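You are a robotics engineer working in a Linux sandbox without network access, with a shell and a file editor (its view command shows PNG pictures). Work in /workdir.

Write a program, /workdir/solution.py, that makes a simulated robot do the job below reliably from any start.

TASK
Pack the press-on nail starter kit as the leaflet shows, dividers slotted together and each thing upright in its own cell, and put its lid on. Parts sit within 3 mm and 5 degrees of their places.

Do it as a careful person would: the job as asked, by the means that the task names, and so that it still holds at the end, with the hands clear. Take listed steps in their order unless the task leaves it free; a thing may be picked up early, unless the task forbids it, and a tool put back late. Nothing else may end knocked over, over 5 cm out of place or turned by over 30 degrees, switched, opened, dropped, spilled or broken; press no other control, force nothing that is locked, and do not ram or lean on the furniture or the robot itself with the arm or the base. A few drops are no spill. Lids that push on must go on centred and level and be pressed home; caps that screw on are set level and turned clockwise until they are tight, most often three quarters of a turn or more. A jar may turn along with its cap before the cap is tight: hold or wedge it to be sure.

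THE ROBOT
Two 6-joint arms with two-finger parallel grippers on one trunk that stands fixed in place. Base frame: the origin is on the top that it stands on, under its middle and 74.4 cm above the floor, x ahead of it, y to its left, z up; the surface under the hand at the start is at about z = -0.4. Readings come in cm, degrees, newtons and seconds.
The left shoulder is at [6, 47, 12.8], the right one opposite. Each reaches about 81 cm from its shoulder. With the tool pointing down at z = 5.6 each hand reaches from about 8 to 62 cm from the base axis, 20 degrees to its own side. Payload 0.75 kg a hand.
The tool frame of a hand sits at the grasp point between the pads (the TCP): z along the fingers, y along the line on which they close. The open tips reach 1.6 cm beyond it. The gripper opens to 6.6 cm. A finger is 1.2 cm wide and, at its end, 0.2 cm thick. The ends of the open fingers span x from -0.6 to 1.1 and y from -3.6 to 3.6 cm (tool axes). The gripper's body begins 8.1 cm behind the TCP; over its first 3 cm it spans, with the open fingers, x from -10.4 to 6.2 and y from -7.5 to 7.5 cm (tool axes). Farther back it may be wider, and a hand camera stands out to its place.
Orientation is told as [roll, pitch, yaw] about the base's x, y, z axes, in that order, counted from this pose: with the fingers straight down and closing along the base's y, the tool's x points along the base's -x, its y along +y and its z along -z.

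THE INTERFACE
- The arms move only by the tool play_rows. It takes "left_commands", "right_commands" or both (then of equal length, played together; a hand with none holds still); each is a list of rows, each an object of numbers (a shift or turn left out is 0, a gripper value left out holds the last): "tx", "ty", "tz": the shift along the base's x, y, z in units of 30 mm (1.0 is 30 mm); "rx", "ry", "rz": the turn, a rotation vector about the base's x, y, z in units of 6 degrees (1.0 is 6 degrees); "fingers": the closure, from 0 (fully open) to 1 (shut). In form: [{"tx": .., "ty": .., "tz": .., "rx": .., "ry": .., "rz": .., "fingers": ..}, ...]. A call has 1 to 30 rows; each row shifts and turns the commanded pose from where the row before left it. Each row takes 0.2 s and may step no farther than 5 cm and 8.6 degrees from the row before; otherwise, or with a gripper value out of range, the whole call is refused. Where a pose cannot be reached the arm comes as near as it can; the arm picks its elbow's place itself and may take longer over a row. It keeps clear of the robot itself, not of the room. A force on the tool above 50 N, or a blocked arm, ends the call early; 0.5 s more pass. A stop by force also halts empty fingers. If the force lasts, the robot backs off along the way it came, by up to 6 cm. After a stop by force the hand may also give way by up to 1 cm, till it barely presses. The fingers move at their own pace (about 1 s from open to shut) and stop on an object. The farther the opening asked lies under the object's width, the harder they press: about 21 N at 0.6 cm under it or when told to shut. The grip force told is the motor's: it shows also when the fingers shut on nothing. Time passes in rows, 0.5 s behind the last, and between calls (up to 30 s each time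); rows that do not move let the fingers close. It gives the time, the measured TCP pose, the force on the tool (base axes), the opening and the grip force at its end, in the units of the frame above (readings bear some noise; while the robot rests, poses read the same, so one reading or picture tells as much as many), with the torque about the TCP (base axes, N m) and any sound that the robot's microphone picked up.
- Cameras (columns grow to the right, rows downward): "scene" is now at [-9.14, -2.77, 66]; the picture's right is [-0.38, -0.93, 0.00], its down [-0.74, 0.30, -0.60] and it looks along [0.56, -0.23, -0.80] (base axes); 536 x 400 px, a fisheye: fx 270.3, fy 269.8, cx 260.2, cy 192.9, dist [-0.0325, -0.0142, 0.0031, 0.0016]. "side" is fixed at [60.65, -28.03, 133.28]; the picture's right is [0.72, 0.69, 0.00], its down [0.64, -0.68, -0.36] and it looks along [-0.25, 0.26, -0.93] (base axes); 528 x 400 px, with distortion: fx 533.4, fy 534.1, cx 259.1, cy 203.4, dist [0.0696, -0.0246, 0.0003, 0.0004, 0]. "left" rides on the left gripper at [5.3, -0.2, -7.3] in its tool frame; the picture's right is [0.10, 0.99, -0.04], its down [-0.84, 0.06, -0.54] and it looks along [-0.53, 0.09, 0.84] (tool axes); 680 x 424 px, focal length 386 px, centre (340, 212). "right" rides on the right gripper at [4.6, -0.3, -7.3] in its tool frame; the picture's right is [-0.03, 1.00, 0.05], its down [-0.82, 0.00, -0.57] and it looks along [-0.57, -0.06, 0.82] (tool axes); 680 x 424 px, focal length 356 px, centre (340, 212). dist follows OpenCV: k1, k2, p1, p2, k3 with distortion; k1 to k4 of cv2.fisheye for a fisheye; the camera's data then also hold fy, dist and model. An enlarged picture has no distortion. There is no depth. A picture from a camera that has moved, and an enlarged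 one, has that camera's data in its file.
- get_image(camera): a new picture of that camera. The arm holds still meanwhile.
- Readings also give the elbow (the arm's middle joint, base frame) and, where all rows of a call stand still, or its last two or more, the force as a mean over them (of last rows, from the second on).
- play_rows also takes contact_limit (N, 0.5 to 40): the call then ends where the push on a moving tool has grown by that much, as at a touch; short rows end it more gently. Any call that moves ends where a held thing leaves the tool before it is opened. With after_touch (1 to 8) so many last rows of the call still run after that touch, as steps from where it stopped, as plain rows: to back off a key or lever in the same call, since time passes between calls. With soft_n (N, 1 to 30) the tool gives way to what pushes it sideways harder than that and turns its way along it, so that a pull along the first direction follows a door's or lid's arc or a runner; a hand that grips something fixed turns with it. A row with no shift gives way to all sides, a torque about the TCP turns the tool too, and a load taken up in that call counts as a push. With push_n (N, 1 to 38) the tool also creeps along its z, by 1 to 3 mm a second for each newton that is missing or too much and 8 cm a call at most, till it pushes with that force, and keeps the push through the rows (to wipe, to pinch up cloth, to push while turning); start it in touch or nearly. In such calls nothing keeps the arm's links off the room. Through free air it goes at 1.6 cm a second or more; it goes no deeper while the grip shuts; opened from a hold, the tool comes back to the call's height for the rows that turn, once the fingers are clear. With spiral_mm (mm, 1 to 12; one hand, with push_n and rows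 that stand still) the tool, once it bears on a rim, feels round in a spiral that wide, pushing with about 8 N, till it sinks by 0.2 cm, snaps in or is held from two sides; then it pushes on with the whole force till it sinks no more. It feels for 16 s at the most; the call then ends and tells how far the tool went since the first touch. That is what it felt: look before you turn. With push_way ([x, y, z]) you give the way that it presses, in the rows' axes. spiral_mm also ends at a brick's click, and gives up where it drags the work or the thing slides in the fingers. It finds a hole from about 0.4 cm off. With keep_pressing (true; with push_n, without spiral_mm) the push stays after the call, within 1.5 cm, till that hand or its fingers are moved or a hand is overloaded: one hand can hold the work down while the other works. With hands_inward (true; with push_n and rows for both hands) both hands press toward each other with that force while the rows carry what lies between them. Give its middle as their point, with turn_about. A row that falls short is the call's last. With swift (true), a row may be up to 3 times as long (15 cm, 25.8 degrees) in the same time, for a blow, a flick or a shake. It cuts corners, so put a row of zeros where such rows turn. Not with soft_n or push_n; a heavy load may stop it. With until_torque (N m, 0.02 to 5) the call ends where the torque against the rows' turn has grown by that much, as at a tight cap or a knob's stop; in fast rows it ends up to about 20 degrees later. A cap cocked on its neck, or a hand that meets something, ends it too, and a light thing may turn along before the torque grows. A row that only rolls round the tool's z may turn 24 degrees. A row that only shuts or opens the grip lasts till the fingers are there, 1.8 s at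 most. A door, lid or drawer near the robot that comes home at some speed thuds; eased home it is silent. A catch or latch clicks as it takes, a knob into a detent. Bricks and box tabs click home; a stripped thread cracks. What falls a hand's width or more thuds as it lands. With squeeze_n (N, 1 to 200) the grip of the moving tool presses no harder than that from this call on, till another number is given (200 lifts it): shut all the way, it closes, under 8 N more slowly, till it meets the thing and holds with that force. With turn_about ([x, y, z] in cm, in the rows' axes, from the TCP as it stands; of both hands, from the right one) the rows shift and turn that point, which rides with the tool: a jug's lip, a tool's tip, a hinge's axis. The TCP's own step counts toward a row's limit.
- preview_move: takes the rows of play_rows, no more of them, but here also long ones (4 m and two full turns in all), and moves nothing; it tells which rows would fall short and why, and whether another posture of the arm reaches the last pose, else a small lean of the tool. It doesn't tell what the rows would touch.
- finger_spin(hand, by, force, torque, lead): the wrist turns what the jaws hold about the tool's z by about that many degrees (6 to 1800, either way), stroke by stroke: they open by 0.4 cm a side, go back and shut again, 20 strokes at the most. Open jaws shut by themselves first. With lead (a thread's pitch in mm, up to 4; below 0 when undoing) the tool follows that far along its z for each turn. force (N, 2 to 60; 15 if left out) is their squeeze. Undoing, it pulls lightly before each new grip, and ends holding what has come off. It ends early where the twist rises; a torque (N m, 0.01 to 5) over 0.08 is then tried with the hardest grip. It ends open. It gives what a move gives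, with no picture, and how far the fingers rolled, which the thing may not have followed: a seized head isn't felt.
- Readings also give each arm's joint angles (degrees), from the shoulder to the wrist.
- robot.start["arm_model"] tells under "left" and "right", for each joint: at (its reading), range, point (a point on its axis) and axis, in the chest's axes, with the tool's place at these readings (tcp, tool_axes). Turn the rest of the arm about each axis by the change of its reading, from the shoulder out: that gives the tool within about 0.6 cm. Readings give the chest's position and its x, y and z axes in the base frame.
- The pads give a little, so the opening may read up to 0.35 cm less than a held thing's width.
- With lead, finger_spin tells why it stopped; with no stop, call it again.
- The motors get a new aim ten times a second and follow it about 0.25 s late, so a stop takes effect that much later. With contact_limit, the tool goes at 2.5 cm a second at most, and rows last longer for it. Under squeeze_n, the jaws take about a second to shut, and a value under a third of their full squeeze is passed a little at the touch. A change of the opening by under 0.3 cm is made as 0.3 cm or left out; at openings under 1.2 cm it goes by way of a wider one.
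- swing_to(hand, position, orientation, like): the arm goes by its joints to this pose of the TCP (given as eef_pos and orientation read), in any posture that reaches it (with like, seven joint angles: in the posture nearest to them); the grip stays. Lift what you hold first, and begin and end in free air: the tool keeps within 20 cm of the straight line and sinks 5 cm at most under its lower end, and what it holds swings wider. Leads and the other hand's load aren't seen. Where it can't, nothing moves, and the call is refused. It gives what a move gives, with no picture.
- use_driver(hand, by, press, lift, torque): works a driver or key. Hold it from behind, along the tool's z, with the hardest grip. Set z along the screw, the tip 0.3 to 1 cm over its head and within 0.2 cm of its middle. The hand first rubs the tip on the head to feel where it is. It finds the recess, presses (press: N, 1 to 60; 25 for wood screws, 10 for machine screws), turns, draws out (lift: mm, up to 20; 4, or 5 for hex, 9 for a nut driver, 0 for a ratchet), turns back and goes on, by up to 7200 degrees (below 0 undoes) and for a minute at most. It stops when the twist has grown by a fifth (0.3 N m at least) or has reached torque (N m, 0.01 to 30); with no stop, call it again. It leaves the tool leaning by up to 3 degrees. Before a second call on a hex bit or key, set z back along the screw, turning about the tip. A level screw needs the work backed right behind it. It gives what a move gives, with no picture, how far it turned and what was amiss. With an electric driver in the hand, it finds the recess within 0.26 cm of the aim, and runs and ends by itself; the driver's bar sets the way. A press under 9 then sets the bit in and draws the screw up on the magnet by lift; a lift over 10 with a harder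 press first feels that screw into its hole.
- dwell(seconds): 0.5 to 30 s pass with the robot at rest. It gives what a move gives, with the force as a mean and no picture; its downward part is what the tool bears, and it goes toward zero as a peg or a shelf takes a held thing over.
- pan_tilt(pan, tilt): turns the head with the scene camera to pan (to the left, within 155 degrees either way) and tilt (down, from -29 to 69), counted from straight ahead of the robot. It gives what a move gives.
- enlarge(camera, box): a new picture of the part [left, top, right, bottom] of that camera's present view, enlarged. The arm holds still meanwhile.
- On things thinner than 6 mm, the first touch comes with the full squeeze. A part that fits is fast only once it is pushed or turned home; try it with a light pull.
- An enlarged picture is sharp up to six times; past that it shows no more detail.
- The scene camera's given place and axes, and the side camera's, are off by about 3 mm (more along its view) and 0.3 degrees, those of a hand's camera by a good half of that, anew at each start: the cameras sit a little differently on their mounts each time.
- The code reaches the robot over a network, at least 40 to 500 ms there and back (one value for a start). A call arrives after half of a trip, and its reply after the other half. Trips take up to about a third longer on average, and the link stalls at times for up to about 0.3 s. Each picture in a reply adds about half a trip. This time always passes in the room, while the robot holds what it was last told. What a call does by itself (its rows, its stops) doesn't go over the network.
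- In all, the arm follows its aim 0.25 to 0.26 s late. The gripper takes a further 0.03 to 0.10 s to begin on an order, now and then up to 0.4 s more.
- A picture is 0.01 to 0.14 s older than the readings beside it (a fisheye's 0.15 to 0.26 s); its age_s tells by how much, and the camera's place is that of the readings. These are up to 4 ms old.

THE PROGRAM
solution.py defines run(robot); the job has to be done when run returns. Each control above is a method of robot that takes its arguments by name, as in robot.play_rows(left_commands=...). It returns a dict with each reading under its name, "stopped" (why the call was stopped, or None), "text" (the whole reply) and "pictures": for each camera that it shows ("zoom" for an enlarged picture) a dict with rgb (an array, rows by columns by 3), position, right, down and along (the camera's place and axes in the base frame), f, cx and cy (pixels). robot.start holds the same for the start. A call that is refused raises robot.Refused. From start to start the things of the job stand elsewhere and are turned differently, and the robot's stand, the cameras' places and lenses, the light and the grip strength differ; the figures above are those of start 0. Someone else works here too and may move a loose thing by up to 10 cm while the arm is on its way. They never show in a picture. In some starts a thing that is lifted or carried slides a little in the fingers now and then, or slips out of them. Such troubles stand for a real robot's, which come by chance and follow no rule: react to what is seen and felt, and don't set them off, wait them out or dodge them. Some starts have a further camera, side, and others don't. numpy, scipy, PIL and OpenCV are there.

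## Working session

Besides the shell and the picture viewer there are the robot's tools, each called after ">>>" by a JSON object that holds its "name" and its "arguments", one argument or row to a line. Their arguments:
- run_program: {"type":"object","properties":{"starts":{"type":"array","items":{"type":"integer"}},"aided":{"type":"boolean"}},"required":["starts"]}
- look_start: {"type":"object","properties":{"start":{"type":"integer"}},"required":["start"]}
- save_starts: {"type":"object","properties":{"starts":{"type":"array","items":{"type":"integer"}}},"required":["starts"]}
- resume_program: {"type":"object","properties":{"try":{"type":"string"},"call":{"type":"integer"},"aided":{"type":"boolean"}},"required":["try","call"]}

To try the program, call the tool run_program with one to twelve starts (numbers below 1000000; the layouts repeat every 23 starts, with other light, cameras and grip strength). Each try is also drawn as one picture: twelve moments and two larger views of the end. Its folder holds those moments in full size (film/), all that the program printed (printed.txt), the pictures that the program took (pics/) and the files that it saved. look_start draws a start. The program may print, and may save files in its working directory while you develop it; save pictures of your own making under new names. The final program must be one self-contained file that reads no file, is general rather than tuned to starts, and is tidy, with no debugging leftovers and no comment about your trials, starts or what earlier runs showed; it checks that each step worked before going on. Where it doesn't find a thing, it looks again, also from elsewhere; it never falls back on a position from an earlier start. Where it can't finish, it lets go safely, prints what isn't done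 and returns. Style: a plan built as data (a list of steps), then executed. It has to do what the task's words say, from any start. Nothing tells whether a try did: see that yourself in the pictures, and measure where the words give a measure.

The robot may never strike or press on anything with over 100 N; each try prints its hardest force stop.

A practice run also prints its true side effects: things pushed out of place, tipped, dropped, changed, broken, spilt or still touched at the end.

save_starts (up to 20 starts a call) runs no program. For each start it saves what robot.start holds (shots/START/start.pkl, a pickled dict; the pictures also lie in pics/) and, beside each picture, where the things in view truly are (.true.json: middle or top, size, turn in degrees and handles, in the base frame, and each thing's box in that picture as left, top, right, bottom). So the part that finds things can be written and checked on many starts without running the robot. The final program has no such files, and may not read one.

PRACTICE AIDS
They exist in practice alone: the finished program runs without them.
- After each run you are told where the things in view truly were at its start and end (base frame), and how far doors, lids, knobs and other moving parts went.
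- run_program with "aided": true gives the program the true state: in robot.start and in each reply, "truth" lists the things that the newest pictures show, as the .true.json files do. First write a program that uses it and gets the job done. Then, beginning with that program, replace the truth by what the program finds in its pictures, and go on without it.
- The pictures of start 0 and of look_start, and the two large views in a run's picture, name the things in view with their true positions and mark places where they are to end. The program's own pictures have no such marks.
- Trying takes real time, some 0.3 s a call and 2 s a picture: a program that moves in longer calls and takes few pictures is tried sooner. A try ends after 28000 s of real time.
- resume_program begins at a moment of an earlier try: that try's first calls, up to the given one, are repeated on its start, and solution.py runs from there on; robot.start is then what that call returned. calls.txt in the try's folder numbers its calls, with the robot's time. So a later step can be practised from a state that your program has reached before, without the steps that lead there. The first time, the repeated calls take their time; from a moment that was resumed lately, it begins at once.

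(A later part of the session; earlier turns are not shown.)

```bash
cd /workdir && cat src/10_geometry.py src/20_shapes.py src/30_vision.py
```

```text
"""Packs the press-on nail starter kit.

Every part has a shape model whose edges are fitted to the pictures of the head
and hand cameras. The same fits calibrate the arms, whose readings are off by
millimetres and degrees. Lengths are in cm, angles in radians, poses are 4x4.
"""
import contextlib
import copy
import itertools
from collections import namedtuple
from operator import itemgetter

import cv2
import numpy as np
from scipy import ndimage
from scipy.linalg import block_diag
from scipy.optimize import linear_sum_assignment
from scipy.spatial import ConvexHull
from scipy.spatial.transform import Rotation

DEG = np.pi / 180
UP = np.array([0.0, 0.0, 1.0])
FIRST = itemgetter(0)


# ---------------------------------------------------------------- geometry

def twist(d):
    """The pose given by a shift d[:3] and a rotation vector d[3:]."""
    pose = np.eye(4)
    pose[:3, :3] = cv2.Rodrigues(np.array(d[3:6], float))[0]
    pose[:3, 3] = d[:3]
    return pose


def untwist(pose):
    return np.r_[pose[:3, 3], Rotation.from_matrix(pose[:3, :3]).as_rotvec()]


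def at(x=0.0, y=0.0, z=0.0, yaw=0.0):
    return twist([x, y, z, 0, 0, yaw])


def inverse(pose):
    out = np.eye(4)
    out[:3, :3] = pose[:3, :3].T
    out[:3, 3] = -pose[:3, :3].T @ pose[:3, 3]
    return out


def apply(pose, points):
    return np.asarray(points, float) @ pose[:3, :3].T + pose[:3, 3]


def yaw_of(pose):
    return np.arctan2(pose[1, 0], pose[0, 0])


def wrap(angle, period=2 * np.pi):
    return (angle + period / 2) % period - period / 2


def norm(v):
    return np.sqrt(np.sum(np.square(v), axis=-1))


def unit(v):
    return v / np.maximum(norm(v), 1e-9)[..., None]


class Shape:
    """A union of convex solids, each given as (corner points, material)."""

    def __init__(self, solids, scale=1.0):
        self.solids = [np.array(points, float) * scale for points, _ in solids]
        self.materials = [material for _, material in solids]
        self.points = np.vstack(self.solids)
        planes, edges, first = [], [], 0
        for points in self.solids:
            hull = ConvexHull(points)
            faces, face = np.unique(hull.equations.round(4) + 0.0, axis=0, return_inverse=True)
            planes.append(faces)
            for i, simplex in enumerate(hull.simplices):
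                for corner, j in enumerate(hull.neighbors[i]):
                    if i < j and face[i] != face[j]:
                        edges.append((first + np.delete(simplex, corner), faces[face[[i, j]], :3]))
            first += len(points)
        most = max(map(len, planes))
        self.planes = np.array([np.vstack([p] + [p[:1]] * (most - len(p))) for p in planes])
        self.ends, self.normals = (np.array(column) for column in zip(*edges))
        self.low, self.high = self.points.min(0), self.points.max(0)
        self.middle = (self.low + self.high) / 2
        self.radius = norm(self.points - self.middle).max()

    def cast(self, origin, rays):
        """Distance, solid and surface normal of each ray's first hit."""
        slope = np.einsum("nk,spk->nsp", rays, self.planes[..., :3], optimize=True) + 1e-12
        reach = -(self.planes[..., :3] @ origin + self.planes[..., 3]) / slope
        entries = np.where(slope < 0, reach, -np.inf)
        enter, leave = entries.max(2), np.where(slope > 0, reach, np.inf).min(2)
        enter = np.where((enter < leave) & (enter > 0), enter, np.inf)
        rows, solid = np.arange(len(rays)), enter.argmin(1)
        return enter[rows, solid], solid, self.planes[solid, entries[rows, solid].argmax(1), :3]

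    def distance(self, points):
        """How far each point lies outside the shape, at the least."""
        beyond = np.einsum("nk,spk->nsp", points, self.planes[..., :3], optimize=True)
        return (beyond + self.planes[..., 3]).max(2).min(1)


class Body:
    """A frame, with or without a shape, that may ride on a parent."""

    # How much brighter than usual its upright faces are.
    lit = 0.0

    def __init__(self, pose, shape=None, parent=None, name=""):
        self.pose, self.shape, self.parent, self.name = pose, shape, parent, name

    def world(self):
        return self.parent.world() @ self.pose if self.parent else self.pose

    def place(self, world):
        self.pose = inverse(self.parent.world()) @ world if self.parent else world

    def attach(self, parent):
        world, self.parent = self.world(), parent
        self.place(world)

    def rides_on(self, other):
        return self is other or (self.parent is not None and self.parent.rides_on(other))

    def middle(self):
        return apply(self.world(), self.shape.middle)

    def points(self):
        return apply(self.world(), self.shape.points)

    def foot(self):
        return self.points()[:, 2].min()

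    def seen_from(self, eye):
        """The shape that shows to an eye at this point of the body's frame."""
        return self.shape


def clearance(points, obstacles, enough):
    """The least distance from these points to the obstacles, up to what is enough."""
    for body in obstacles:
        near = points[norm(points - body.middle()) < body.shape.radius + enough]
        if len(near):
            enough = min(enough, body.shape.distance(apply(inverse(body.world()), near)).min())
    return enough


# ---------------------------------------------------------------- the kit

# The kit's sizes are nominal; all are multiplied by one scale that is measured on the box.
COLOURS = {
    "pink": (224, 163, 178), "rib": (205, 185, 177), "cream": (228, 225, 214), "plum": (130, 80, 112),
    "rose": (238, 195, 207), "ribbon": (155, 84, 122), "red": (200, 62, 66), "yellow": (222, 190, 62),
    "orange": (232, 122, 66), "green": (70, 136, 76), "black": (54, 52, 51), "blue": (66, 98, 178),
    "teal": (58, 154, 154), "purple": (122, 70, 152), "paper": (235, 235, 230), "print": (178, 135, 140),
    "card": (230, 224, 209), "wine": (125, 78, 104), "coral": (215, 72, 76), "azure": (72, 108, 196),
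    "finger": (40, 38, 38),
}
FLOOR, RIM, PITCH, TRAY = 0.4, 6.6, 4.6, 0.6
SIDES = (1, -1)


def block(x, y, z, material=None):
    return list(itertools.product(x, y, z)), material


def walls(x, y, inner_x, inner_y, z, material):
    return ([block((-x, x), (s * inner_y, s * y), z, material) for s in SIDES]
            + [block((s * inner_x, s * x), (-inner_y, inner_y), z, material) for s in SIDES])


def prism(outline, y, material):
    return [(x, side, z) for x, z in outline for side in y], material


def turned(outline, material):
    return [(r * np.cos(a), r * np.sin(a), z) for r, z in outline for a in np.arange(20) * np.pi / 10], material


def box_solids():
    solids = walls(9.5, 4.9, 9.1, 4.5, (0, 6.58), "pink") + [block((-9.1, 9.1), (-4.5, 4.5), (0, FLOOR), "pink")]
    rib = [(0.185, FLOOR), (0.585, FLOOR), (0.585, 3.58), (0.37, 3.58), (0.185, 3.0)]
    for s, t in itertools.product(SIDES, SIDES):
        solids += [prism([(k * PITCH + s * a, z) for a, z in rib], (t * 4.1, t * 4.5), "rib") for k in (-1, 0, 1)]
        solids.append(([(t * x, s * a, z) for a, z in rib for x in (8.7, 9.1)], "rib"))
    return solids


def long_divider_solids():
    def flank(slot, s):
        return [(slot + s * 0.19, 1.55), (slot + s * 0.19, 2.86), (slot + s * 0.32, 3.18)]
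    outlines = [flank(0, s) + flank(s * PITCH, -s) for s in SIDES]
    outlines += [flank(s * PITCH, s) + [(s * 9.02, 1.55), (s * 9.02, 3.18)] for s in SIDES]
    outlines.append(itertools.product((-9.02, 9.02), (0, 1.55)))
    return [prism(outline, (-0.125, 0.125), "wine") for outline in outlines]


def short_divider_solids():
    return ([block((-4.42, 4.42), (-0.125, 0.125), (1.62, 3.17), "card")]
            + [block((s * 0.19, s * 4.42), (-0.125, 0.125), (0, 1.62), "card") for s in SIDES])


def tier_solids():
    return (walls(9.5, 4.9, 9.1, 4.5, (0.45, 3.05), "cream") + walls(9.1, 4.5, 8.4, 2.76, (0.8, 1.44), "plum")
            + [block((-9.0, 9.0), (-4.4, 4.4), (0, 0.8), "cream"),
               block((-0.7, 0.7), (-4.5, 4.5), (0.8, 3.05), "plum")])


def lid_solids():
    wing = [(0.78, 0.6), (3.1, 1.41), (3.5, 1.1)]
    return (walls(9.9, 5.3, 9.56, 4.96, (0, 1.7), "rose")
            + [block((-9.9, 9.9), (-5.3, 5.3), (1.7, 2.1), "rose"),
               block((-9.9, 9.9), (-0.9, 0.9), (2.1, 2.12), "ribbon"),
               block((-0.9, 0.9), (-5.3, 5.3), (2.1, 2.12), "ribbon"),
               block((-0.78, 0.78), (-0.91, 0.91), (2.1, 3.82), "ribbon")]
            + [([(s * x, t * y, z) for x, y in wing for t in SIDES for z in (2.1, 3.2)], "ribbon") for s in SIDES])


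def on_leaflet(spots, lift=0.0):
    """Points on the leaning leaflet, from places on its sheet of 1000 by 750."""
    flat = [((u - 500) * 0.0406, -lift, (750 - v) * 0.0387) for u, v in spots]
    return apply(twist([0, 0, 0, -29.5 * DEG, 0, 0]), flat)


def leaflet_solids():
    sheet = list(itertools.product((0, 1000), (0, 750)))
    box = np.array([(68, 133), (238, 174), (234, 215), (214, 286), (44, 246), (44, 208)])
    drawings = [box + panel for panel in ((0, 0), (240, 0), (480, 0), (720, 0), (0, 219))]
    drawings += [[(177, 535), (372, 578), (368, 630), (342, 724), (152, 678), (147, 634)],
                 list(itertools.product((588, 893), (553, 725)))]
    return ([(np.vstack([on_leaflet(sheet), on_leaflet(sheet, -0.1)]), "paper")]
            + [(np.vstack([on_leaflet(d), on_leaflet(d, 0.01)]), "print") for d in drawings])


# spot: a frame between the pads, with y across them and z toward the wrist; depth: how far the tips reach past it.
Grip = namedtuple("Grip", "spot width depth", defaults=[0.6])
EDGE_GRIP = Grip(twist([2.4, 0, 1.585, 90 * DEG, 0, 0]), 3.17, 0.22)
# turns: how often the part looks the same in a full turn; 0 if it is round. Spare grips are for when it has tumbled.
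Kind = namedtuple("Kind", "solids turns grips spare_grips", defaults=[[]])


def bottle(colour, body, cap):
    solids = [turned([(body, 0), (body, 2.67), (0.75, 3.27)], colour), turned([(cap, 3.27), (cap, 5.44)], colour)]
    return Kind(solids, 0, [Grip(at(z=4.7), 2 * cap)], [Grip(at(z=z), 2 * body) for z in (0.7, 1.8)])


def case(colour):
    solids = walls(3.7, 2.6, 3.2, 2.1, (0, 1.87), colour)
    solids += [block((-3.2, 3.2), (-2.1, 2.1), *layer) for layer in (((0, 0.3), colour), ((0.3, 1.46), "cream"))]
    nail = [(0.65, 1), (1, 0.65), (0.92, -0.15), (0.52, -0.66), (0.05, -1)]
    for (x, size), y in itertools.product(zip(np.arange(-2, 3) * 1.25, (1, 0.83, 0.87, 0.83, 0.71)), (-1.04, 1.04)):
        outline = [(x + s * u * 0.62 * size, y + v * size) for u, v in nail for s in SIDES]
        solids.append(([(*spot, z) for spot in outline for z in (1.46, 1.55)], colour))
    return Kind(solids, 1, [Grip(at(z=1.6), 5.2)], [Grip(at(2.2 * side, 0, 0.6), 5.2) for side in SIDES])


SHORT_DIVIDER = Kind(short_divider_solids(), 2,
                     [Grip(at(x, 0, 2.3), 0.24) for x in (-2.2, -1.6, 1.6, 2.2)], [EDGE_GRIP])
KINDS = {
    "leaflet": Kind(leaflet_solids(), 1, []),
    "box": Kind(box_solids(), 2, []),
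    "lid": Kind(lid_solids(), 2, [Grip(at(z=3.1), 1.82)], [Grip(at(0, 5.13, 0.6), 0.35)]),
    "upper tier": Kind(tier_solids(), 2, [Grip(at(z=2.2, yaw=90 * DEG), 1.4)]),
    "red case": case("coral"),
    "blue case": case("azure"),
    "long divider": Kind(long_divider_solids(), 2, [Grip(at(x, 0, 2), 0.24) for x in (-3, -1.6, 1.6, 3)], [EDGE_GRIP]),
    "buffer block": Kind([block((-1.38, 1.38), (-1.38, 1.38), (0, 5.43), "orange")], 4,
                         [Grip(at(z=4.5), 2.8)], [Grip(at(z=z), 2.8) for z in (1.2, 2.7)]),
    "glue": bottle("red", 1.45, 0.68),
    "oil": bottle("yellow", 1.52, 0.78),
    "lotion": bottle("green", 1.65, 0.87),
    "base coat": bottle("black", 1.54, 0.72),
    "top coat": bottle("blue", 1.54, 0.72),
    "remover": bottle("teal", 1.64, 0.77),
    "glitter": bottle("purple", 1.42, 0.88),
    "short divider 1": SHORT_DIVIDER,
    "short divider 2": SHORT_DIVIDER,
    "short divider 3": SHORT_DIVIDER,
}


class Part(Body):
    """A thing of the kit. Its origin is in the middle of its foot, x along its length."""

    def __init__(self, name, scale):
        super().__init__(np.eye(4), name=name)
        self.kind = KINDS[name]
        self.resize(scale)

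    def resize(self, scale):
        self.scale = scale
        self.shape = self.top = Shape(self.kind.solids, scale)
        if not self.kind.turns:
            upper = [(np.maximum(points, (-9, -9, 2.6)), colour) for points, colour in self.kind.solids]
            self.top = Shape(upper, scale)

    def tilt(self):
        return np.arccos(np.clip(self.world()[2, 2], -1, 1))

    def tumbled(self):
        return self.tilt() > 4 * DEG

    def has_yaw(self):
        return bool(self.kind.turns) or self.tumbled()

    def seen_from(self, eye):
        """From above, a bottle shows only its shoulder and cap: its side mirrors what is around it."""
        return self.top if unit(eye)[2] > np.cos(27 * DEG) else self.shape


# ---------------------------------------------------------------- edge fitting

# From log RGB to (brightness, red against green, yellow against blue). Differences
# of these do not depend on a camera's exposure or colour cast.
TONE = np.array([[0.3, 0.3, 0.3], [0.71, -0.71, 0.0], [0.41, 0.41, -0.82]], np.float32)
SIDE_SHADE = 0.68
# The change of tone for each cm of depth inside the box, once its dividers are in.
BOX_SHADE = (-0.1, 0.01, 0.008)
PIXEL_NOISE = 1.5
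MAP_CORNER, MAP_SIZE, MAP_CELL = np.array([0.0, -52.0]), np.array([74.0, 104.0]), 0.5


def tone(rgb):
    return np.log(np.asarray(rgb, np.float32) + 12) @ TONE.T


def tones_in(glare):
    """The tones of each material's top and side in a light that washes colours out by so much."""
    return {material: tone(np.minimum(np.outer((1, SIDE_SHADE), rgb) * (1 + glare / 2) + 20 * glare, 245))
            for material, rgb in COLOURS.items()}


class View(Body):
    """A pinhole picture together with the frame of its camera."""

    def __init__(self, picture):
        pose = at(*picture["position"])
        axes = np.array([picture["right"], picture["down"], picture["along"]]).T
        pose[:3, :3] = Rotation.from_matrix(axes).as_matrix()
        super().__init__(pose)
        self.f, self.centre = picture["f"], np.array([picture["cx"], picture["cy"]]) - 0.5
        self.rgb = cv2.GaussianBlur(picture["rgb"].astype(np.float32), (0, 0), 0.7)
        self.size = np.array(self.rgb.shape[1::-1])
        self.clear = np.ones(self.rgb.shape[:2], np.float32)

    def project(self, points):
        local = apply(inverse(self.world()), points)
        return local[..., :2] / np.maximum(local[..., 2:], 0.2) * self.f + self.centre

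    def rays(self, pixels):
        flat = (pixels - self.centre) / self.f
        return unit(np.concatenate([flat, np.ones_like(flat[..., :1])], -1)) @ self.world()[:3, :3].T

    def on_plane(self, pixels, z):
        eye, rays = self.world()[:3, 3], self.rays(pixels)
        return eye + rays * (z - eye[2]) / np.minimum(rays[..., 2:], -0.05)

    def hide(self, points, margin):
        """Marks what lies behind the hull of these points as not to be used."""
        hull = cv2.convexHull(np.clip(self.project(points), -2e4, 2e4).astype(np.int32))
        cv2.fillConvexPoly(self.clear, hull, 0)
        cv2.polylines(self.clear, [hull], True, 0, 2 * int(margin) + 1)


def lookup(image, pixels):
    """Bilinear samples of an image at an array of pixels; 0 outside it."""
    flat = pixels.reshape(-1, 2).astype(np.float32)
    grid = np.resize(flat, (len(flat) // 1000 + 1, 1000, 2))
    values = cv2.remap(image, grid, None, cv2.INTER_LINEAR)
    return values.reshape(-1, *image.shape[2:])[:len(flat)].reshape(*pixels.shape[:-1], *image.shape[2:])


Edges = namedtuple("Edges", "body local along step")


def edge_points(view, body, spacing):
    """Evenly spread points on the outlines and sharp creases of a body's solids."""
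    eye = apply(inverse(body.world()), view.world()[:3, 3])
    shape = body.seen_from(eye)
    a, b = shape.points[shape.ends[:, 0]], shape.points[shape.ends[:, 1]]
    facing = (np.einsum("efk,ek->ef", shape.normals, eye - a) > 0).sum(1)
    sharp = (shape.normals[:, 0] * shape.normals[:, 1]).sum(1) < 0.45
    length = norm(b - a) * ((facing == 1) | ((facing == 2) & sharp))
    length *= norm(np.cross(unit(b - a), unit(eye - a)))
    total = np.cumsum(length)
    gap = spacing * norm(eye - shape.middle) / view.f
    marks = np.arange(gap / 2, total[-1], gap)
    edge = np.searchsorted(total, marks)
    share = ((total[edge] - marks) / length[edge])[:, None]
    return b[edge] + (a - b)[edge] * share, unit(b - a)[edge]


def across(view, points, along):
    """Pixels of points on edges, and the edges' normals in the picture."""
    pixels = view.project(points)
    tangent = unit(view.project(points + 0.01 * along) - pixels)
    return pixels, tangent[:, ::-1] * [1, -1]


def agreement(seen, step):
    """0 to 1: how well a seen step of tone matches the expected one, whose brightness is a bit uncertain."""
    light = np.clip(seen[..., 0], step[..., 0] - 0.08, step[..., 0] + 0.08)
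    size, wanted = norm(seen), np.sqrt(light ** 2 + step[..., 1] ** 2 + step[..., 2] ** 2)
    along = seen[..., 0] * light + seen[..., 1] * step[..., 1] + seen[..., 2] * step[..., 2]
    return (np.maximum(along, 0) / (wanted + 1e-6)) ** 2 / (size ** 2 + (0.03 + 0.2 * wanted) ** 2)


class Scene:
    """What stands on the table, and the tones in which each material shows on top and at the side."""

    def __init__(self):
        self.bodies = []
        self.table = -0.5
        self.tones = tones_in(glare=0.3)
        self.ground = None

    def ground_tone(self, points):
        cells = np.clip((points[:, :2] - MAP_CORNER) / MAP_CELL, 0, np.array(self.ground.shape[1::-1]) - 1)
        return lookup(self.ground, cells)

    def render(self, view, pixels, bodies):
        """Distance and expected tone at these pixels."""
        eye, rays = view.world()[:3, 3], view.rays(pixels)
        depth = np.full(len(rays), np.inf)
        tones = self.ground_tone(view.on_plane(pixels, self.table))
        for body in bodies:
            near = np.flatnonzero(norm(np.cross(rays, body.middle() - eye)) < body.shape.radius)
            if len(near):
                pose = body.world()
                origin = apply(inverse(pose), eye)
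                reach, solid, normal = body.seen_from(origin).cast(origin, rays[near] @ pose[:3, :3])
                hit = reach < depth[near]
                top, side = np.stack([self.tones[m] for m in body.shape.materials], 1)[:, solid[hit]]
                side[:, 0] += body.lit
                level = np.maximum(normal[hit] @ pose[2, :3], 0)[:, None]
                depth[near[hit]], tones[near[hit]] = reach[hit], side + (top - side) * level
        for box in {body for body in self.bodies + bodies if body.name == "box"}:
            x, y, z = apply(inverse(box.world()), eye + rays * np.minimum(depth, 200)[:, None]).T / box.scale
            inside = (abs(x) < 9.3) & (abs(y) < 4.7) & (0 < z) & (z < RIM)
            tones += np.outer((RIM - z) * inside, BOX_SHADE) * min(0.2 + 0.16 * len(self.load(box)), 1)
        return depth, tones

    def edges(self, view, body, spacing=5.0):
        """The body's edge points that show in a view, with the step of tone across each."""
        local, along = edge_points(view, body, spacing)
        pose = body.world()
        points = apply(pose, local)
        pixels, normal = across(view, points, along @ pose[:3, :3].T)
        keep = np.flatnonzero(lookup(view.clear, pixels) > 0.99)
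        sides = np.vstack([pixels[keep] - 1.3 * normal[keep], pixels[keep] + 1.3 * normal[keep]])
        bodies = self.bodies + [body] * (body not in self.bodies)
        depth, tones = self.render(view, sides, bodies)
        beyond = depth.reshape(2, -1) - norm(points[keep] - view.world()[:3, 3])
        step = tones[len(keep):] - tones[:len(keep)]
        shows = (np.abs(beyond).min(0) < 0.5) & (beyond.min(0) > -0.8) & (norm(step) > 0.1)
        keep = keep[shows]
        return Edges(body, local[keep], along[keep], step[shows])

    def load(self, body):
        """The body and all that rides on it."""
        return [body] + [other for other in self.bodies if other is not body and other.rides_on(body)]

    def others(self, body):
        return [other for other in self.bodies if not other.rides_on(body)]

    def bulk(self, body):
        """The body and those of its load that are about as large."""
        return [other for other in self.load(body) if other.shape.radius > 0.9 * body.shape.radius]

    def all_edges(self, view, body, spacing):
        """The edges of a body's bulk, in the body's frame."""
        columns = []
        for other in self.bulk(body):
            edges, pose = self.edges(view, other, spacing), inverse(body.world()) @ other.world()
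            columns.append((apply(pose, edges.local), edges.along @ pose[:3, :3].T, edges.step))
        return Edges(body, *map(np.vstack, zip(*columns)))


def placed(view, edges):
    pose = edges.body.world()
    points = apply(pose, edges.local)
    return (points, *across(view, points, edges.along @ pose[:3, :3].T))


def match(view, edges, reach):
    """For each edge point: the best pixel within reach along its normal, the normal, a score."""
    _, pixels, normal = placed(view, edges)
    offsets = np.arange(-int(reach) - 3, int(reach) + 4)
    line = pixels[:, None] + normal[:, None] * offsets[:, None]
    aside = (normal[:, ::-1] * [1.5, -1.5])[:, None]
    rgb = (lookup(view.rgb, line - aside) + lookup(view.rgb, line) + lookup(view.rgb, line + aside)) / 3
    clear = np.minimum(lookup(view.clear, line - aside), lookup(view.clear, line + aside)) > 0.99
    tones = tone(rgb)
    change = rgb[:, 2:] - rgb[:, :-2]
    slope = norm(change - 0.5 * change.mean(2, keepdims=True))
    left, mid, right = slope[:, :-2], slope[:, 1:-1], slope[:, 2:]
    score = agreement(tones[:, 4:] - tones[:, :-4], edges.step[:, None])
    score *= (mid >= left) & (mid > right) & clear[:, 4:] & clear[:, :-4]
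    place = offsets[2:-2] + np.clip(0.5 * (right - left) / np.maximum(2 * mid - left - right, 1e-6), -1, 1)
    best = np.arange(len(pixels)), (score * np.exp(-(place / (reach + 0.5)) ** 2)).argmax(1)
    return pixels + normal * place[best][:, None], normal, score[best]


def support(view, edges, within=1.5):
    """0 to 1 for each edge point: how clearly the picture shows it where it is expected."""
    if not len(edges.local):
        return np.zeros(0)
    found, _, score = match(view, edges, within)
    return score * (norm(found - placed(view, edges)[1]) < within)


def clarity(scene, views, bodies, few=5):
    """The mean support of these bodies' edges in these views; middling if only a few points are in sight."""
    supports = [support(view, scene.edges(view, body), 2) for view in views for body in bodies]
    return np.mean(np.hstack([0.4] * few + supports))


def spread(body, shift, height, tilt, yaw):
    """A covariance in the body's own axes, from spreads that are told in the room's."""
    axes = block_diag(*[body.world()[:3, :3]] * 2)
    return axes.T @ np.diag(np.maximum([shift, shift, height, tilt, tilt, yaw], 1e-4) ** 2) @ axes


def fit(scene, sights, free, reaches=(8, 5, 3, 2), priors=None):
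    """Moves the free bodies until the models' edges lie on those in the pictures.

    sights lists (view, body) pairs; free gives for each body the covariance of its pose about
    its prior, along and about its own axes. Returns the covariances after the fit.
    """
    priors = {body: body.pose for body in free} | (priors or {})
    normal_matrix = stiffness = np.linalg.inv(block_diag(*free.values()))
    for turn, reach in enumerate(reaches):
        if turn % 2 == 0:
            seen = [(view, scene.edges(view, body)) for view, body in sights]
        matches = [(view, edges, *match(view, edges, reach)) for view, edges in seen if len(edges.local)]
        for width in (0.7 * reach, 0.5 * reach, 0.35 * reach):
            normal_matrix = stiffness.copy()
            pull = stiffness @ np.concatenate([untwist(inverse(body.pose) @ priors[body]) for body in free])
            for view, edges, found, normal, score in matches:
                points, pixels, _ = placed(view, edges)
                camera = view.world()
                inward = -((pixels - view.centre) * normal).sum(1, keepdims=True)
                gradient = np.hstack([view.f * normal, inward]) @ camera[:3, :3].T
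                gradient /= ((points - camera[:3, 3]) @ camera[:3, 2])[:, None]
                columns = []
                for body in free:
                    sign, pose = edges.body.rides_on(body) - view.rides_on(body), body.world()
                    columns += [sign * gradient @ pose[:3, :3],
                                sign * np.cross(points - pose[:3, 3], gradient) @ pose[:3, :3]]
                jacobian = np.hstack(columns)
                miss = ((found - pixels) * normal).sum(1)
                weight = score / (1 + (miss / width) ** 2) ** 2 / PIXEL_NOISE ** 2
                normal_matrix += jacobian.T @ (jacobian * weight[:, None])
                pull += jacobian.T @ (weight * miss)
            for body, step in zip(free, np.linalg.solve(normal_matrix, pull).reshape(-1, 6)):
                body.pose = body.pose @ twist(step)
    covariance = np.linalg.inv(normal_matrix)
    return {body: covariance[6 * k:6 * k + 6, 6 * k:6 * k + 6] for k, body in enumerate(free)}


def slopes(view, blur):
    """The change of tone to the right and downward at each pixel, scaled to a step's height."""
    tones = cv2.GaussianBlur(tone(view.rgb), (0, 0), blur)
    clear = cv2.erode(view.clear, np.ones((2 * int(blur) + 3,) * 2, np.uint8), borderValue=0)
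    down, right = np.gradient(tones, axis=(0, 1))
    return np.stack([right, down], 2) * (2.8 * blur * clear)[..., None, None]


def edge_scores(slope_map, pixels, normal, step):
    """Mean agreement of edge points with a picture, for each of several sets of pixels."""
    spots = np.rint(pixels).astype(int)
    height, width = slope_map.shape[:2]
    there = slope_map[np.clip(spots[..., 1], 0, height - 1), np.clip(spots[..., 0], 0, width - 1)]
    normal = normal.astype(np.float32)
    return agreement(there[:, :, 0] * normal[:, :1] + there[:, :, 1] * normal[:, 1:], step).mean(1)


def square_grid(reach, pitch):
    line = pitch * np.arange(-int(reach / pitch), int(reach / pitch) + 1)
    return np.stack(np.meshgrid(line, line), -1).reshape(-1, 2)


def swivel(scene, view, bodies, angle):
    """Turns a hand camera's tool, by up to an angle, to where the bodies' edges agree best."""
    slope_map = slopes(view, 2.5)
    seen = [scene.edges(view, body, 12) for body in bodies]
    _, pixels, normal = (np.vstack(column) for column in zip(*[placed(view, edges) for edges in seen]))
    step = np.vstack([edges.step for edges in seen])
    shifts = square_grid(angle * view.f, 4)
    best = (0, np.zeros(3))
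    for roll in np.unique(square_grid(angle, 1.5 * DEG)) if len(step) else []:
        spin = at(yaw=roll)[:2, :2]
        rolled = (pixels - view.centre) @ spin.T + view.centre
        scores = edge_scores(slope_map, rolled + shifts[:, None], normal @ spin.T, step)
        if scores.max() > best[0]:
            right, down = shifts[scores.argmax()] / view.f
            best = (scores.max(), [0.9 * down, -0.9 * right, -roll])
    view.parent.pose = view.world() @ twist([0, 0, 0, *best[1]]) @ inverse(view.pose)
```

```bash
cd /workdir && cat src/35_survey.py src/37_hunt.py
```

```text
# ---------------------------------------------------------------- finding things

# The least presence at which a part counts as found.
PRESENT = 0.17
# The plates and turrets of the arms, and the foot and post of the head camera.
STANDS = Shape([block((-18, 17), (s * 35.5, s * 58), (-0.5, 0.5)) for s in SIDES]
               + [block((-2, 14), (s * 39, s * 55), (0, 16)) for s in SIDES]
               + [block((-5, 5), (-5, 5), (-0.5, 2)), prism([(-3, 0), (3, 0), (-5, 50), (-10, 50)], (-3, 3), None)])


class Head:
    """The head camera. It stays still, so all its pictures share one frame and one colour balance."""

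    def __init__(self, robot, pan, tilt):
        self.robot = robot
        robot.pan_tilt(pan=pan, tilt=tilt)
        self.lens = robot.get_image(camera="scene")["pictures"]["scene"]
        self.reference = None

    def enlarged(self, points):
        lens = self.lens
        local = (np.asarray(points) - lens["position"]) @ np.array([lens["right"], lens["down"], lens["along"]]).T
        matrix = np.array([[lens["f"], 0, lens["cx"]], [0, lens["fy"], lens["cy"]], [0, 0, 1]])
        pixels = cv2.fisheye.distortPoints((local[:, :2] / local[:, 2:])[None], matrix, np.array(lens["dist"]))[0]
        size = np.array(lens["rgb"].shape[1::-1])
        half = np.clip(np.ptp(pixels, axis=0).max() / 2 + 4, 32, size.min() / 2)
        middle = np.clip((pixels.min(0) + pixels.max(0)) / 2, half, size - half)
        box = [int(edge) for edge in np.r_[middle - half, middle + half]]
        return self.robot.enlarge(camera="scene", box=box)["pictures"]["zoom"]

    def zoom(self, points):
        """A view that shows these points as large as it can."""
        return self.balanced(View(self.enlarged(points)))

    def balanced(self, view):
        """The view, with the exposure and colour balance of the last panorama."""
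        pixels = square_grid(250, 10) + view.size / 2
        there = self.reference.project(view.on_plane(pixels, 0))
        known = lookup(self.reference.clear, there) > 0.99
        if known.any():
            view.rgb *= np.median((lookup(self.reference.rgb, there) / (lookup(view.rgb, pixels) + 0.1))[known], 0)
        return view

    def panorama(self):
        """One sharp view of the whole work area, balanced so that the leaflet's paper is white."""
        tiles = [block((2, 72), (-46, 46), (0, 26))[0]]
        tiles += [block(x, y, (0, 4))[0] for x in ((6, 37), (35, 76)) for y in ((-44, -15), (-16, 15), (14, 44))]
        view = stitch([self.enlarged(tile) for tile in tiles])
        (left, top), (right, bottom) = np.maximum(view.project([(58, 20, 26), (48, -25, 6)]), 0).astype(int)
        rgb = view.rgb[top:bottom, left:right].reshape(-1, 3)
        view.rgb *= COLOURS["paper"] / np.median(rgb[rgb.sum(1) >= np.percentile(rgb.sum(1), 70)], 0)
        self.reference = copy.deepcopy(view)
        for solid in STANDS.solids:
            view.hide(solid, 2)
        return view


def stitch(pictures, f=800):
    """Joins enlarged pictures into one; the first must cover the others."""
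    canvas = {**pictures[0], "f": f, "cx": 0.5, "cy": 0.5}
    corners = View(canvas).project([(2, -47, 0), (2, 47, 0), (72, 0, 28)])
    origin, size = corners.min(0), np.ptp(corners, axis=0).astype(int)
    layers = []
    for picture in pictures:
        ratio, rgb = f / picture["f"], picture["rgb"].astype(np.float32)
        warp = np.c_[np.eye(2) * ratio, -origin - ratio * (np.array([picture["cx"], picture["cy"]]) - 0.5)]
        layers.append((cv2.warpAffine(rgb, warp, size, borderMode=cv2.BORDER_REPLICATE),
                       cv2.warpAffine(np.ones(rgb.shape[:2]), warp, size) > 0.99))
    whole = layers[0][0].copy()
    for rgb, covered in layers[1:]:
        whole[covered] = rgb[covered] * np.median((layers[0][0][covered] + 1) / (rgb[covered] + 1), 0)
    return View({**canvas, "rgb": whole, "cx": 0.5 - origin[0], "cy": 0.5 - origin[1]})


def likeness(seen, wanted):
    """0 to 1: how alike two tones are. Hue counts most, then saturation, then brightness."""
    saturation, hue = norm(wanted[..., 1:]), unit(wanted[..., 1:])
    miss = seen - wanted
    paler = (miss[..., 1:] * hue).sum(-1) / (0.05 + 0.28 * saturation)
    off_hue = (miss[..., 1] * hue[..., 1] - miss[..., 2] * hue[..., 0]) / (0.05 + 0.12 * saturation)
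    return np.exp(-0.5 * ((miss[..., 0] / 0.35) ** 2 + paler ** 2 + off_hue ** 2))


def map_pixels(view, z, cell=MAP_CELL):
    """Where the cells of a level map at height z are in a view. Rows run along y, columns along x."""
    x, y = (np.arange(low, low + size, cell) for low, size in zip(MAP_CORNER, MAP_SIZE))
    return view.project(np.stack(np.meshgrid(x, y, [z]), -1)[:, :, 0])


def uncovered(view, bodies, margin=1):
    """The view's clear pixels that none of the bodies covers."""
    other = copy.copy(view)
    other.clear = view.clear.copy()
    for body in bodies:
        other.hide(body.points(), margin)
    return other.clear


def map_ground(scene, view):
    """Notes the tone of the table and trays, as the background of the things on them."""
    pixels = np.clip(map_pixels(view, scene.table), 0, view.size - 1)
    rgb = np.clip(lookup(view.rgb, pixels), 0, 255).astype(np.uint8)
    covered = lookup(uncovered(view, scene.bodies, 4), pixels) < 0.99
    scene.ground = tone(cv2.medianBlur(cv2.inpaint(rgb, covered.astype(np.uint8), 3, cv2.INPAINT_NS), 13))


def shown_pixels(scene, view, body):
    """Sample pixels where a view should show a body with its load, their expected tones, and the share not hidden."""
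    corners = view.project(np.vstack([other.points() for other in scene.load(body)]))
    pixels = corners.min(0) + (square_grid(0.5, 0.03) + 0.5) * np.ptp(corners, axis=0)
    own, tones = scene.render(view, pixels, scene.load(body))
    shown = (own < scene.render(view, pixels, scene.others(body))[0]) & (lookup(view.clear, pixels) > 0.99)
    return pixels[shown], tones[shown], shown.sum() / max(np.isfinite(own).sum(), 1)


def learn_tones(scene, view, body):
    """Notes how the body's materials look in today's light."""
    pixels, expected, _ = shown_pixels(scene, view, body)
    pose = body.world()
    _, solid, normal = body.shape.cast(apply(inverse(pose), view.world()[:3, 3]), view.rays(pixels) @ pose[:3, :3])
    seen, materials = tone(lookup(view.rgb, pixels)), np.array(body.shape.materials)[solid]
    for material, face in itertools.product(set(materials), (0, 1)):
        chosen = (materials == material) & ((normal @ pose[2, :3] < 0.5) == face)
        if chosen.sum() >= 12:
            scene.tones[material][face] += 0.7 * np.median((seen - expected)[chosen], 0)


def presence(scene, view, body):
    """0 to 1: how well a head view shows the body where it is thought to be, in outline and colour."""
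    pixels, tones, _ = shown_pixels(scene, view, body)
    edges = scene.all_edges(view, body, 3)
    if len(pixels) < 5 or len(edges.local) < 10:
        return 0.0
    weight, normal = support(view, edges), placed(view, edges)[2]
    both_ways = np.linalg.det(normal.T * weight @ normal) / np.linalg.det(normal.T @ normal + np.eye(2))
    return np.sqrt(abs(both_ways) * likeness(tone(lookup(view.rgb, pixels)), tones).mean())


def gauge_light(scene, view):
    """Takes the glare in which the known bodies would look most as they do."""
    trials = []
    for scene.tones in map(tones_in, (0, 0.3, 0.6, 0.9)):
        trials.append((sum(presence(scene, view, body) ** 0.5 for body in scene.bodies), scene.tones))
    scene.tones = max(trials, key=FIRST)[1]


def ground_level(scene, view, body):
    """The height of what a body stands on: the table, or a tray, which is paler."""
    points = body.points()[:, :2].astype(np.float32)
    middle, size, angle = cv2.minAreaRect(points)
    corners = cv2.boxPoints((middle, np.add(size, 1.2), angle))
    ring = np.linspace(corners, np.roll(corners, 1, 0), 15).reshape(-1, 2)
    pixels = view.project(np.c_[ring, np.full(len(ring), scene.table + TRAY / 2)])
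    pixels = pixels[lookup(uncovered(view, scene.bodies + [body]), pixels) > 0.99]
    wood = np.median(scene.ground[44:164, 10:26].reshape(-1, 3), 0)[1:]
    on_tray = len(pixels) and np.mean(tone(lookup(view.rgb, pixels))[:, 1:] @ wood < 0.65 * wood @ wood) > 0.35
    return scene.table + TRAY * body.scale * bool(on_tray)


def patch_score(chart, cell, half, yaw):
    """How much a rectangle of these half sizes stands out at each place of a map."""
    grid = square_grid(norm(half) + 2.5, cell)
    side = round(len(grid) ** 0.5)
    ahead, aside = (np.abs(grid @ at(yaw=yaw)[:2, :2]) - half).T.reshape(2, side, side)
    inside = (ahead <= 0) & (aside <= 0)
    around = ((ahead > 0) & (ahead < 2.5) & (aside <= 0)) | ((ahead <= 0) & (aside > 0.2) & (aside < 0.5))
    return cv2.filter2D(chart, -1, (inside - 0.6 * around) / inside.sum(), borderType=cv2.BORDER_CONSTANT)


def pattern_score(scene, view, chart, cell, z, part, pose):
    """How much each place of a map of tones at height z looks like the part does in this pose."""
    part.pose = pose
    grid = square_grid(1.3 * part.shape.radius, cell) + pose[:2, 3]
    side = round(len(grid) ** 0.5)
    depth, wanted = scene.render(view, view.project(np.c_[grid, np.full(len(grid), z)]), scene.load(part))
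    weight = (np.isfinite(depth) / np.isfinite(depth).sum()).reshape(side, side)
    wanted_mean = weight.ravel() @ wanted
    wanted = cv2.GaussianBlur((wanted - wanted_mean).reshape(side, side, 3) * (weight > 0)[..., None], (0, 0), 0.7)
    wanted -= np.tensordot(weight, wanted)
    mean = cv2.filter2D(chart, -1, weight)
    variance = cv2.filter2D(norm(chart) ** 2, -1, weight) - norm(mean) ** 2
    shared = sum(cv2.filter2D(chart[..., k], -1, weight * wanted[..., k]) for k in range(3))
    return 2 * shared / (variance + np.sum(weight * norm(wanted) ** 2)) * likeness(mean, wanted_mean) ** 0.15


def nearness(places, near):
    return np.interp(norm(places - near), (16, 26, 50), (1, 0.5, 0.3)) if near is not None else 1


def guesses(scene, view, part, yaws, near=None):
    """Likely poses of a standing part, best first: by its pattern, colour or thin bright top."""
    size, faint = part.shape.high - part.shape.low, part.kind is SHORT_DIVIDER and part.lit > -0.5
    half, tones = np.maximum(size[:2] / 2, 0.14 if faint else 0.5), tone(view.rgb)
    free = uncovered(view, scene.others(part))
    if len(set(part.shape.materials) - {"rib"}) > 1:
        cell, z, count = part.shape.radius / 18, scene.table + 0.7 * size[2], 4
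        pixels = map_pixels(view, z, cell)
        chart = lookup(cv2.GaussianBlur(tones, (0, 0), 6 * cell), pixels)
        poses = [at(40, 0, scene.table, yaw) for yaw in yaws]
        scores = (pattern_score(scene, view, chart, cell, z, part, pose) * lookup(free, pixels) for pose in poses)
    else:
        marks = likeness(tones, np.average(scene.tones[part.shape.materials[0]], 0, (size[1], size[2] / 2)))
        cell, foot, count = min(half[1], 0.25), scene.table + TRAY, 4
        chart = np.mean([lookup(marks * free, map_pixels(view, foot + share * size[2], cell))
                         for share in (0.25, 0.5, 0.75)], 0, np.float32)
        if faint:
            ridge = cv2.morphologyEx(np.log(view.rgb.min(2) + 12), cv2.MORPH_TOPHAT, np.ones((7, 7)))
            chart *= np.minimum(lookup(ridge * free, map_pixels(view, foot + size[2], cell)) / 0.12, 1)
            count = 10
        scores = (patch_score(chart, cell, half, yaw) for yaw in yaws)
    best = best_yaw = 0
    for yaw, score in zip(yaws, scores):
        best, best_yaw = np.maximum(best, score), np.where(score > best, yaw, best_yaw)
    best *= nearness(MAP_CORNER + cell * np.dstack(np.indices(best.shape)[::-1]), near)
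    for _ in range(count):
        row, column = np.unravel_index(best.argmax(), best.shape)
        yaw = float(best_yaw[row, column])
        yield at(*(MAP_CORNER + cell * np.array([column, row])), scene.table + TRAY / 2, yaw)
        cv2.ellipse(best, ((float(column), float(row)), 2.4 * half / cell, yaw / DEG), 0, -1)


def fit_level(scene, view, part, shift, height, yaw, reaches=(8, 5, 3, 2)):
    """Fits a part that stays level, with its load, to one view."""
    free = {part: spread(part, shift, height, 0, yaw)}
    fit(scene, [(view, body) for body in scene.bulk(part)], free, reaches)


def settle(scene, view, part, reach, turns):
    """Brings a part from a rough place to where its edges agree best with a head view."""
    start, middle = part.world(), part.middle()
    pixels_per_cm = view.f / norm(middle - view.world()[:3, 3])
    pitch = max(reach * pixels_per_cm / 8, 1)
    slope_map, shifts = slopes(view, 0.6 * pitch), square_grid(reach * pixels_per_cm, pitch)
    best = (0, start)
    for yaw in turns:
        part.place(at(*middle, yaw) @ at(*-middle) @ start)
        edges = scene.all_edges(view, part, 3 + part.shape.radius)
        if len(edges.local) > 5:
            _, pixels, normal = placed(view, edges)
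            scores = edge_scores(slope_map, pixels + shifts[:, None], normal, edges.step)
            if scores.max() > best[0]:
                there = view.on_plane(view.project(middle) + shifts[scores.argmax()], middle[2])
                best = (scores.max(), at(*there - middle) @ part.world())
    part.place(best[1])
    fit_level(scene, view, part, 2, 0.04 * part.shape.radius, 0.2, np.linspace(2 * pitch + 1, 2, 4))


def set_height(view, part, level):
    """Slides a part along the line of sight until it rests at this level."""
    eye = view.world()[:3, 3]
    ratio = (eye[2] - level) / (eye[2] - part.foot())
    part.pose = at(*(ratio - 1) * (np.r_[part.middle()[:2], part.foot()] - eye)) @ part.pose


def set_down(scene, view, part):
    """Puts a part that a head view shows on the table or tray under it."""
    set_height(view, part, scene.table if part.name == "box" else ground_level(scene, view, part))
    fit_level(scene, view, part, 1, 0, 0.1, (3, 2))


def find(scene, view, part, refuted=()):
    """Looks for a standing part all over a head view. Leaves it at the best place and returns its presence.

    A thin part is easily mistaken for a rim, so places in full sight and near its last one are preferred.
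    """
    thin, turns = part.shape.high[1] < 0.5, part.kind.turns
    step = (3 if thin else 10) * DEG
    yaws = np.arange(-np.pi, 2 * np.pi / turns - np.pi, step) if turns else [0]
    trials = step * np.arange(-5, 5, 0.5) if turns == 4 else step * np.arange(-1.5, 2, 0.5)
    best, near = (0.0, 0.0, part.pose, 0.0), part.middle()[:2] if thin else None
    for part.lit in (0.0, 0.2, -0.3, -0.65) if thin else (0.0,):
        for guess in guesses(scene, view, part, yaws, near):
            for shift in (0, -1.3, 1.3) if thin else (0,):
                part.pose = guess @ at(shift)
                settle(scene, view, part, (0.3 if thin else 1.2) + 0.1 * part.shape.radius, trials if turns else [0])
                rank = shown = presence(scene, view, part) * (clearance(part.middle()[None], refuted, 1.0) == 1.0)
                if thin:
                    rank *= nearness(part.middle()[:2], near) * shown_pixels(scene, view, part)[2]
                best = max(best, (rank, shown, part.pose, part.lit), key=FIRST)
            if best[0] > 0.5:
                break
        if best[0] > 0.45:
            break
    _, shown, part.pose, part.lit = best
    return shown


def find_leaflet(scene, view, leaflet):
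    leaflet.pose = next(guesses(scene, view, leaflet, np.arange(-135, -44, 5) * DEG))
    settle(scene, view, leaflet, 6, np.arange(-10, 11, 2.5) * DEG)
    fit(scene, [(view, leaflet)], {leaflet: spread(leaflet, 4, 3, 0.5 * DEG, 0.1)}, (12, 8, 6, 4, 3, 2))
    return support(view, scene.edges(view, leaflet), 2.5).mean()


def size_up(scene, view, part):
    """Gives a part the size at which, looking the same, it stands on the table."""
    fit_level(scene, view, part, 3, 3, 0.1, (5, 3, 2, 2))
    eye = view.world()[:3, 3]
    ratio = (eye[2] - scene.table) / (eye[2] - part.pose[2, 3])
    part.pose = at(*(ratio - 1) * (part.pose[:3, 3] - eye)) @ part.pose
    part.resize(part.scale * ratio)


class Sightings:
    """What several views tell about a part that may lie anywhere, in any pose."""

    STRIDE = 3
    # The change of tone of a thing inside the box.
    BOXED = np.array([-0.35, 0.12, 0.08])

    def __init__(self, scene, part, panorama, earlier):
        self.scene, self.part, self.charts = scene, part, {}
        self.random = np.random.default_rng(0)
        faces = np.vstack([scene.tones[material] for material in sorted(set(part.shape.materials))])
        self.tones = faces if len(faces) > 2 else np.vstack([faces, faces + self.BOXED])
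        seen = tone(panorama.rgb)
        unchanged = np.clip(1.5 - norm(seen - tone(earlier.rgb)) / 0.07, 0, 1) * earlier.clear
        self.commonness = [min(0.08 + 10 * likeness(seen[::9, ::9], face).mean(), 0.5) for face in self.tones]
        self.add(panorama, unchanged)

    def add(self, view, unchanged=None):
        """Charts where a view shows the part's colours, unless known things or an earlier view explain them."""
        for solid in STANDS.solids:
            view.hide(solid, 8)
        pixels = np.stack(np.meshgrid(*[np.arange(0.0, size, self.STRIDE) for size in view.size]), -1)
        depth, expected = self.scene.render(view, pixels.reshape(-1, 2), self.scene.bodies)
        seen = tone(lookup(view.rgb, pixels))
        explained = np.max([likeness(seen, np.roll(expected.reshape(seen.shape), shift, (0, 1)))
                            for shift in square_grid(2, 2)], 0)
        own = np.stack([likeness(seen, face) for face in self.tones], -1)
        marks = np.max(own / (own + 3 * explained[..., None] + self.commonness), -1)
        marks -= 0.15 * explained + 0.25 * np.exp(-10 * own.max(-1))
        if unchanged is not None:
            marks -= (marks + 0.5) * lookup(unchanged, pixels)
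        marks *= lookup(uncovered(view, [body for body in self.scene.bodies if body.name == "leaflet"]), pixels)
        self.charts[view] = np.dstack([marks, np.minimum(depth, 200).reshape(marks.shape)]).astype(np.float32)

    def likeliest(self, near, tried):
        """The place where the views best agree on the part, rather near one point and away from those tried."""
        spans = zip([*MAP_CORNER, self.scene.table + 0.5], [*MAP_SIZE, 12])
        points = np.stack(np.meshgrid(*[np.arange(low, low + size, 0.7) for low, size in spans]), -1)
        votes = 0
        for view, chart in self.charts.items():
            marks, depth = np.moveaxis(lookup(chart, view.project(points) / self.STRIDE), -1, 0)
            votes += marks * (norm(points - view.world()[:3, 3]) < depth)
        blur = self.part.shape.radius / 3
        scores = ndimage.gaussian_filter(np.maximum(votes, 0) ** 3, (blur, blur, 1)) / (20 + norm(points - near))
        for place in tried:
            scores[norm(points - place) < 2] = 0
        return points.reshape(-1, 3)[scores.argmax()]

    def outlines(self, place, groups=8, members=48):
        """Poses near a place in which the part best covers its colours, by several random searches."""
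        shape, random, count = self.part.shape, self.random, groups * members
        samples = random.uniform(shape.low, shape.high, (6000, 3))
        samples = 0.95 * (samples[np.abs(shape.distance(samples) + 0.15) < 0.15][:220] - shape.middle)
        windows = []
        for view, chart in self.charts.items():
            cell = shape.radius / 7 * view.f / norm(place - view.world()[:3, 3])
            pixels = view.project(place) + cell * (square_grid(16, 1)[:, None] + square_grid(0.35, 0.33))
            marks, depth = lookup(chart, pixels / self.STRIDE).T
            windows += [(view, cell, marks.mean(0), np.median(depth, 0))] * bool(marks.any())

        def cover(turns, places):
            points = samples @ turns.transpose(0, 2, 1) + places[:, None]
            total = 20 * np.minimum(points[..., 2].min(1) - self.scene.table, 0)
            for view, cell, marks, depth in windows:
                cells = np.clip((view.project(points) - view.project(place)) / cell + 16.5, 0, 32).astype(int) @ [1, 33]
                shown = norm(points - view.world()[:3, 3]) < depth[cells] + 0.2
                covered = np.zeros((count, len(marks)), np.float32)
                covered[np.nonzero(shown)[0], cells[shown]] = 1
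                total += covered @ marks
            return total

        turns, places = Rotation.random(count, random).as_matrix(), np.tile(place, (count, 1))
        scores = cover(turns, places)
        for turn, size in enumerate(np.geomspace(1, 0.1, 50)):
            new_turns = Rotation.from_rotvec(random.normal(0, 0.3 * size, places.shape)).as_matrix() @ turns
            new_places = places + random.normal(0, 0.2 * shape.radius * size, places.shape)
            new_scores = cover(new_turns, new_places)
            better = new_scores > scores
            turns[better], places[better], scores[better] = new_turns[better], new_places[better], new_scores[better]
            if turn >= 12 and turn % 3 == 0:
                ranks = np.argsort(-scores.reshape(groups, members)) + members * np.arange(groups)[:, None]
                kept = np.repeat(ranks[:, :members // 2], 2)
                turns, places, scores = turns[kept], places[kept], scores[kept]
        return [at(*places[k]) @ block_diag(turns[k], 1) @ at(*-shape.middle)
                for k in members * np.argsort(-scores[::members])]

    def merit(self):
        """The part's presence in the views that show it best, less if other things explain what they show."""
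        marks = [lookup(chart, shown_pixels(self.scene, view, self.part)[0] / self.STRIDE)[:, 0]
                 for view, chart in self.charts.items()]
        shown = np.mean(sorted(presence(self.scene, view, self.part) for view in self.charts)[-3:])
        return shown * np.clip(np.mean(np.hstack([0, *marks])) / 0.2, 0, 1)

    def pin_down(self, place, guessed):
        """Leaves the part in its best pose near a place or below a guessed pose, and returns its merit there."""
        scene, part, middle = self.scene, self.part, at(*self.part.shape.middle)
        poses = self.outlines(place)
        flips = [middle @ twist([0, 0, 0, *np.pi * axis]) @ inverse(middle) for axis in np.eye(3)]
        poses += [pose @ flip for pose in poses[:2] for flip in flips]
        poses += [at(*(poses[0] @ middle)[:2, 3], scene.table + FLOOR, yaw_of(poses[0]))]
        poses += [at(z=-fall) @ pose for pose in guessed for fall in np.arange(0, pose[2, 3] - scene.table + 1, 1.0)]
        found = []
        for part.pose in poses:
            for reaches in ((12, 8), (6, 4, 3, 2)):
                fit(scene, [(view, part) for view in self.charts], {part: spread(part, 0.4, 0.4, 0.15, 0.15)}, reaches)
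            merit, detail = self.merit(), sum(support(view, scene.edges(view, part)).sum() for view in self.charts)
            found.append((merit * detail ** 0.35 * (1 + 0.05 * part.pose[2, 2]), merit, part.pose))
        _, merit, part.pose = max(found, key=FIRST)
        if part.name == "buffer block" and part.pose[2, 2] < 0:
            part.pose = part.pose @ flips[0]
        if not part.tumbled() or not part.kind.turns:
            x, y = part.pose[:2, 0 if part.kind.turns else 2]
            lean = twist([0, 0, 0, 0, part.tilt() * part.tumbled(), 0])
            part.pose = at(*part.middle(), np.arctan2(y, x)) @ lean @ inverse(middle)
        return merit
```

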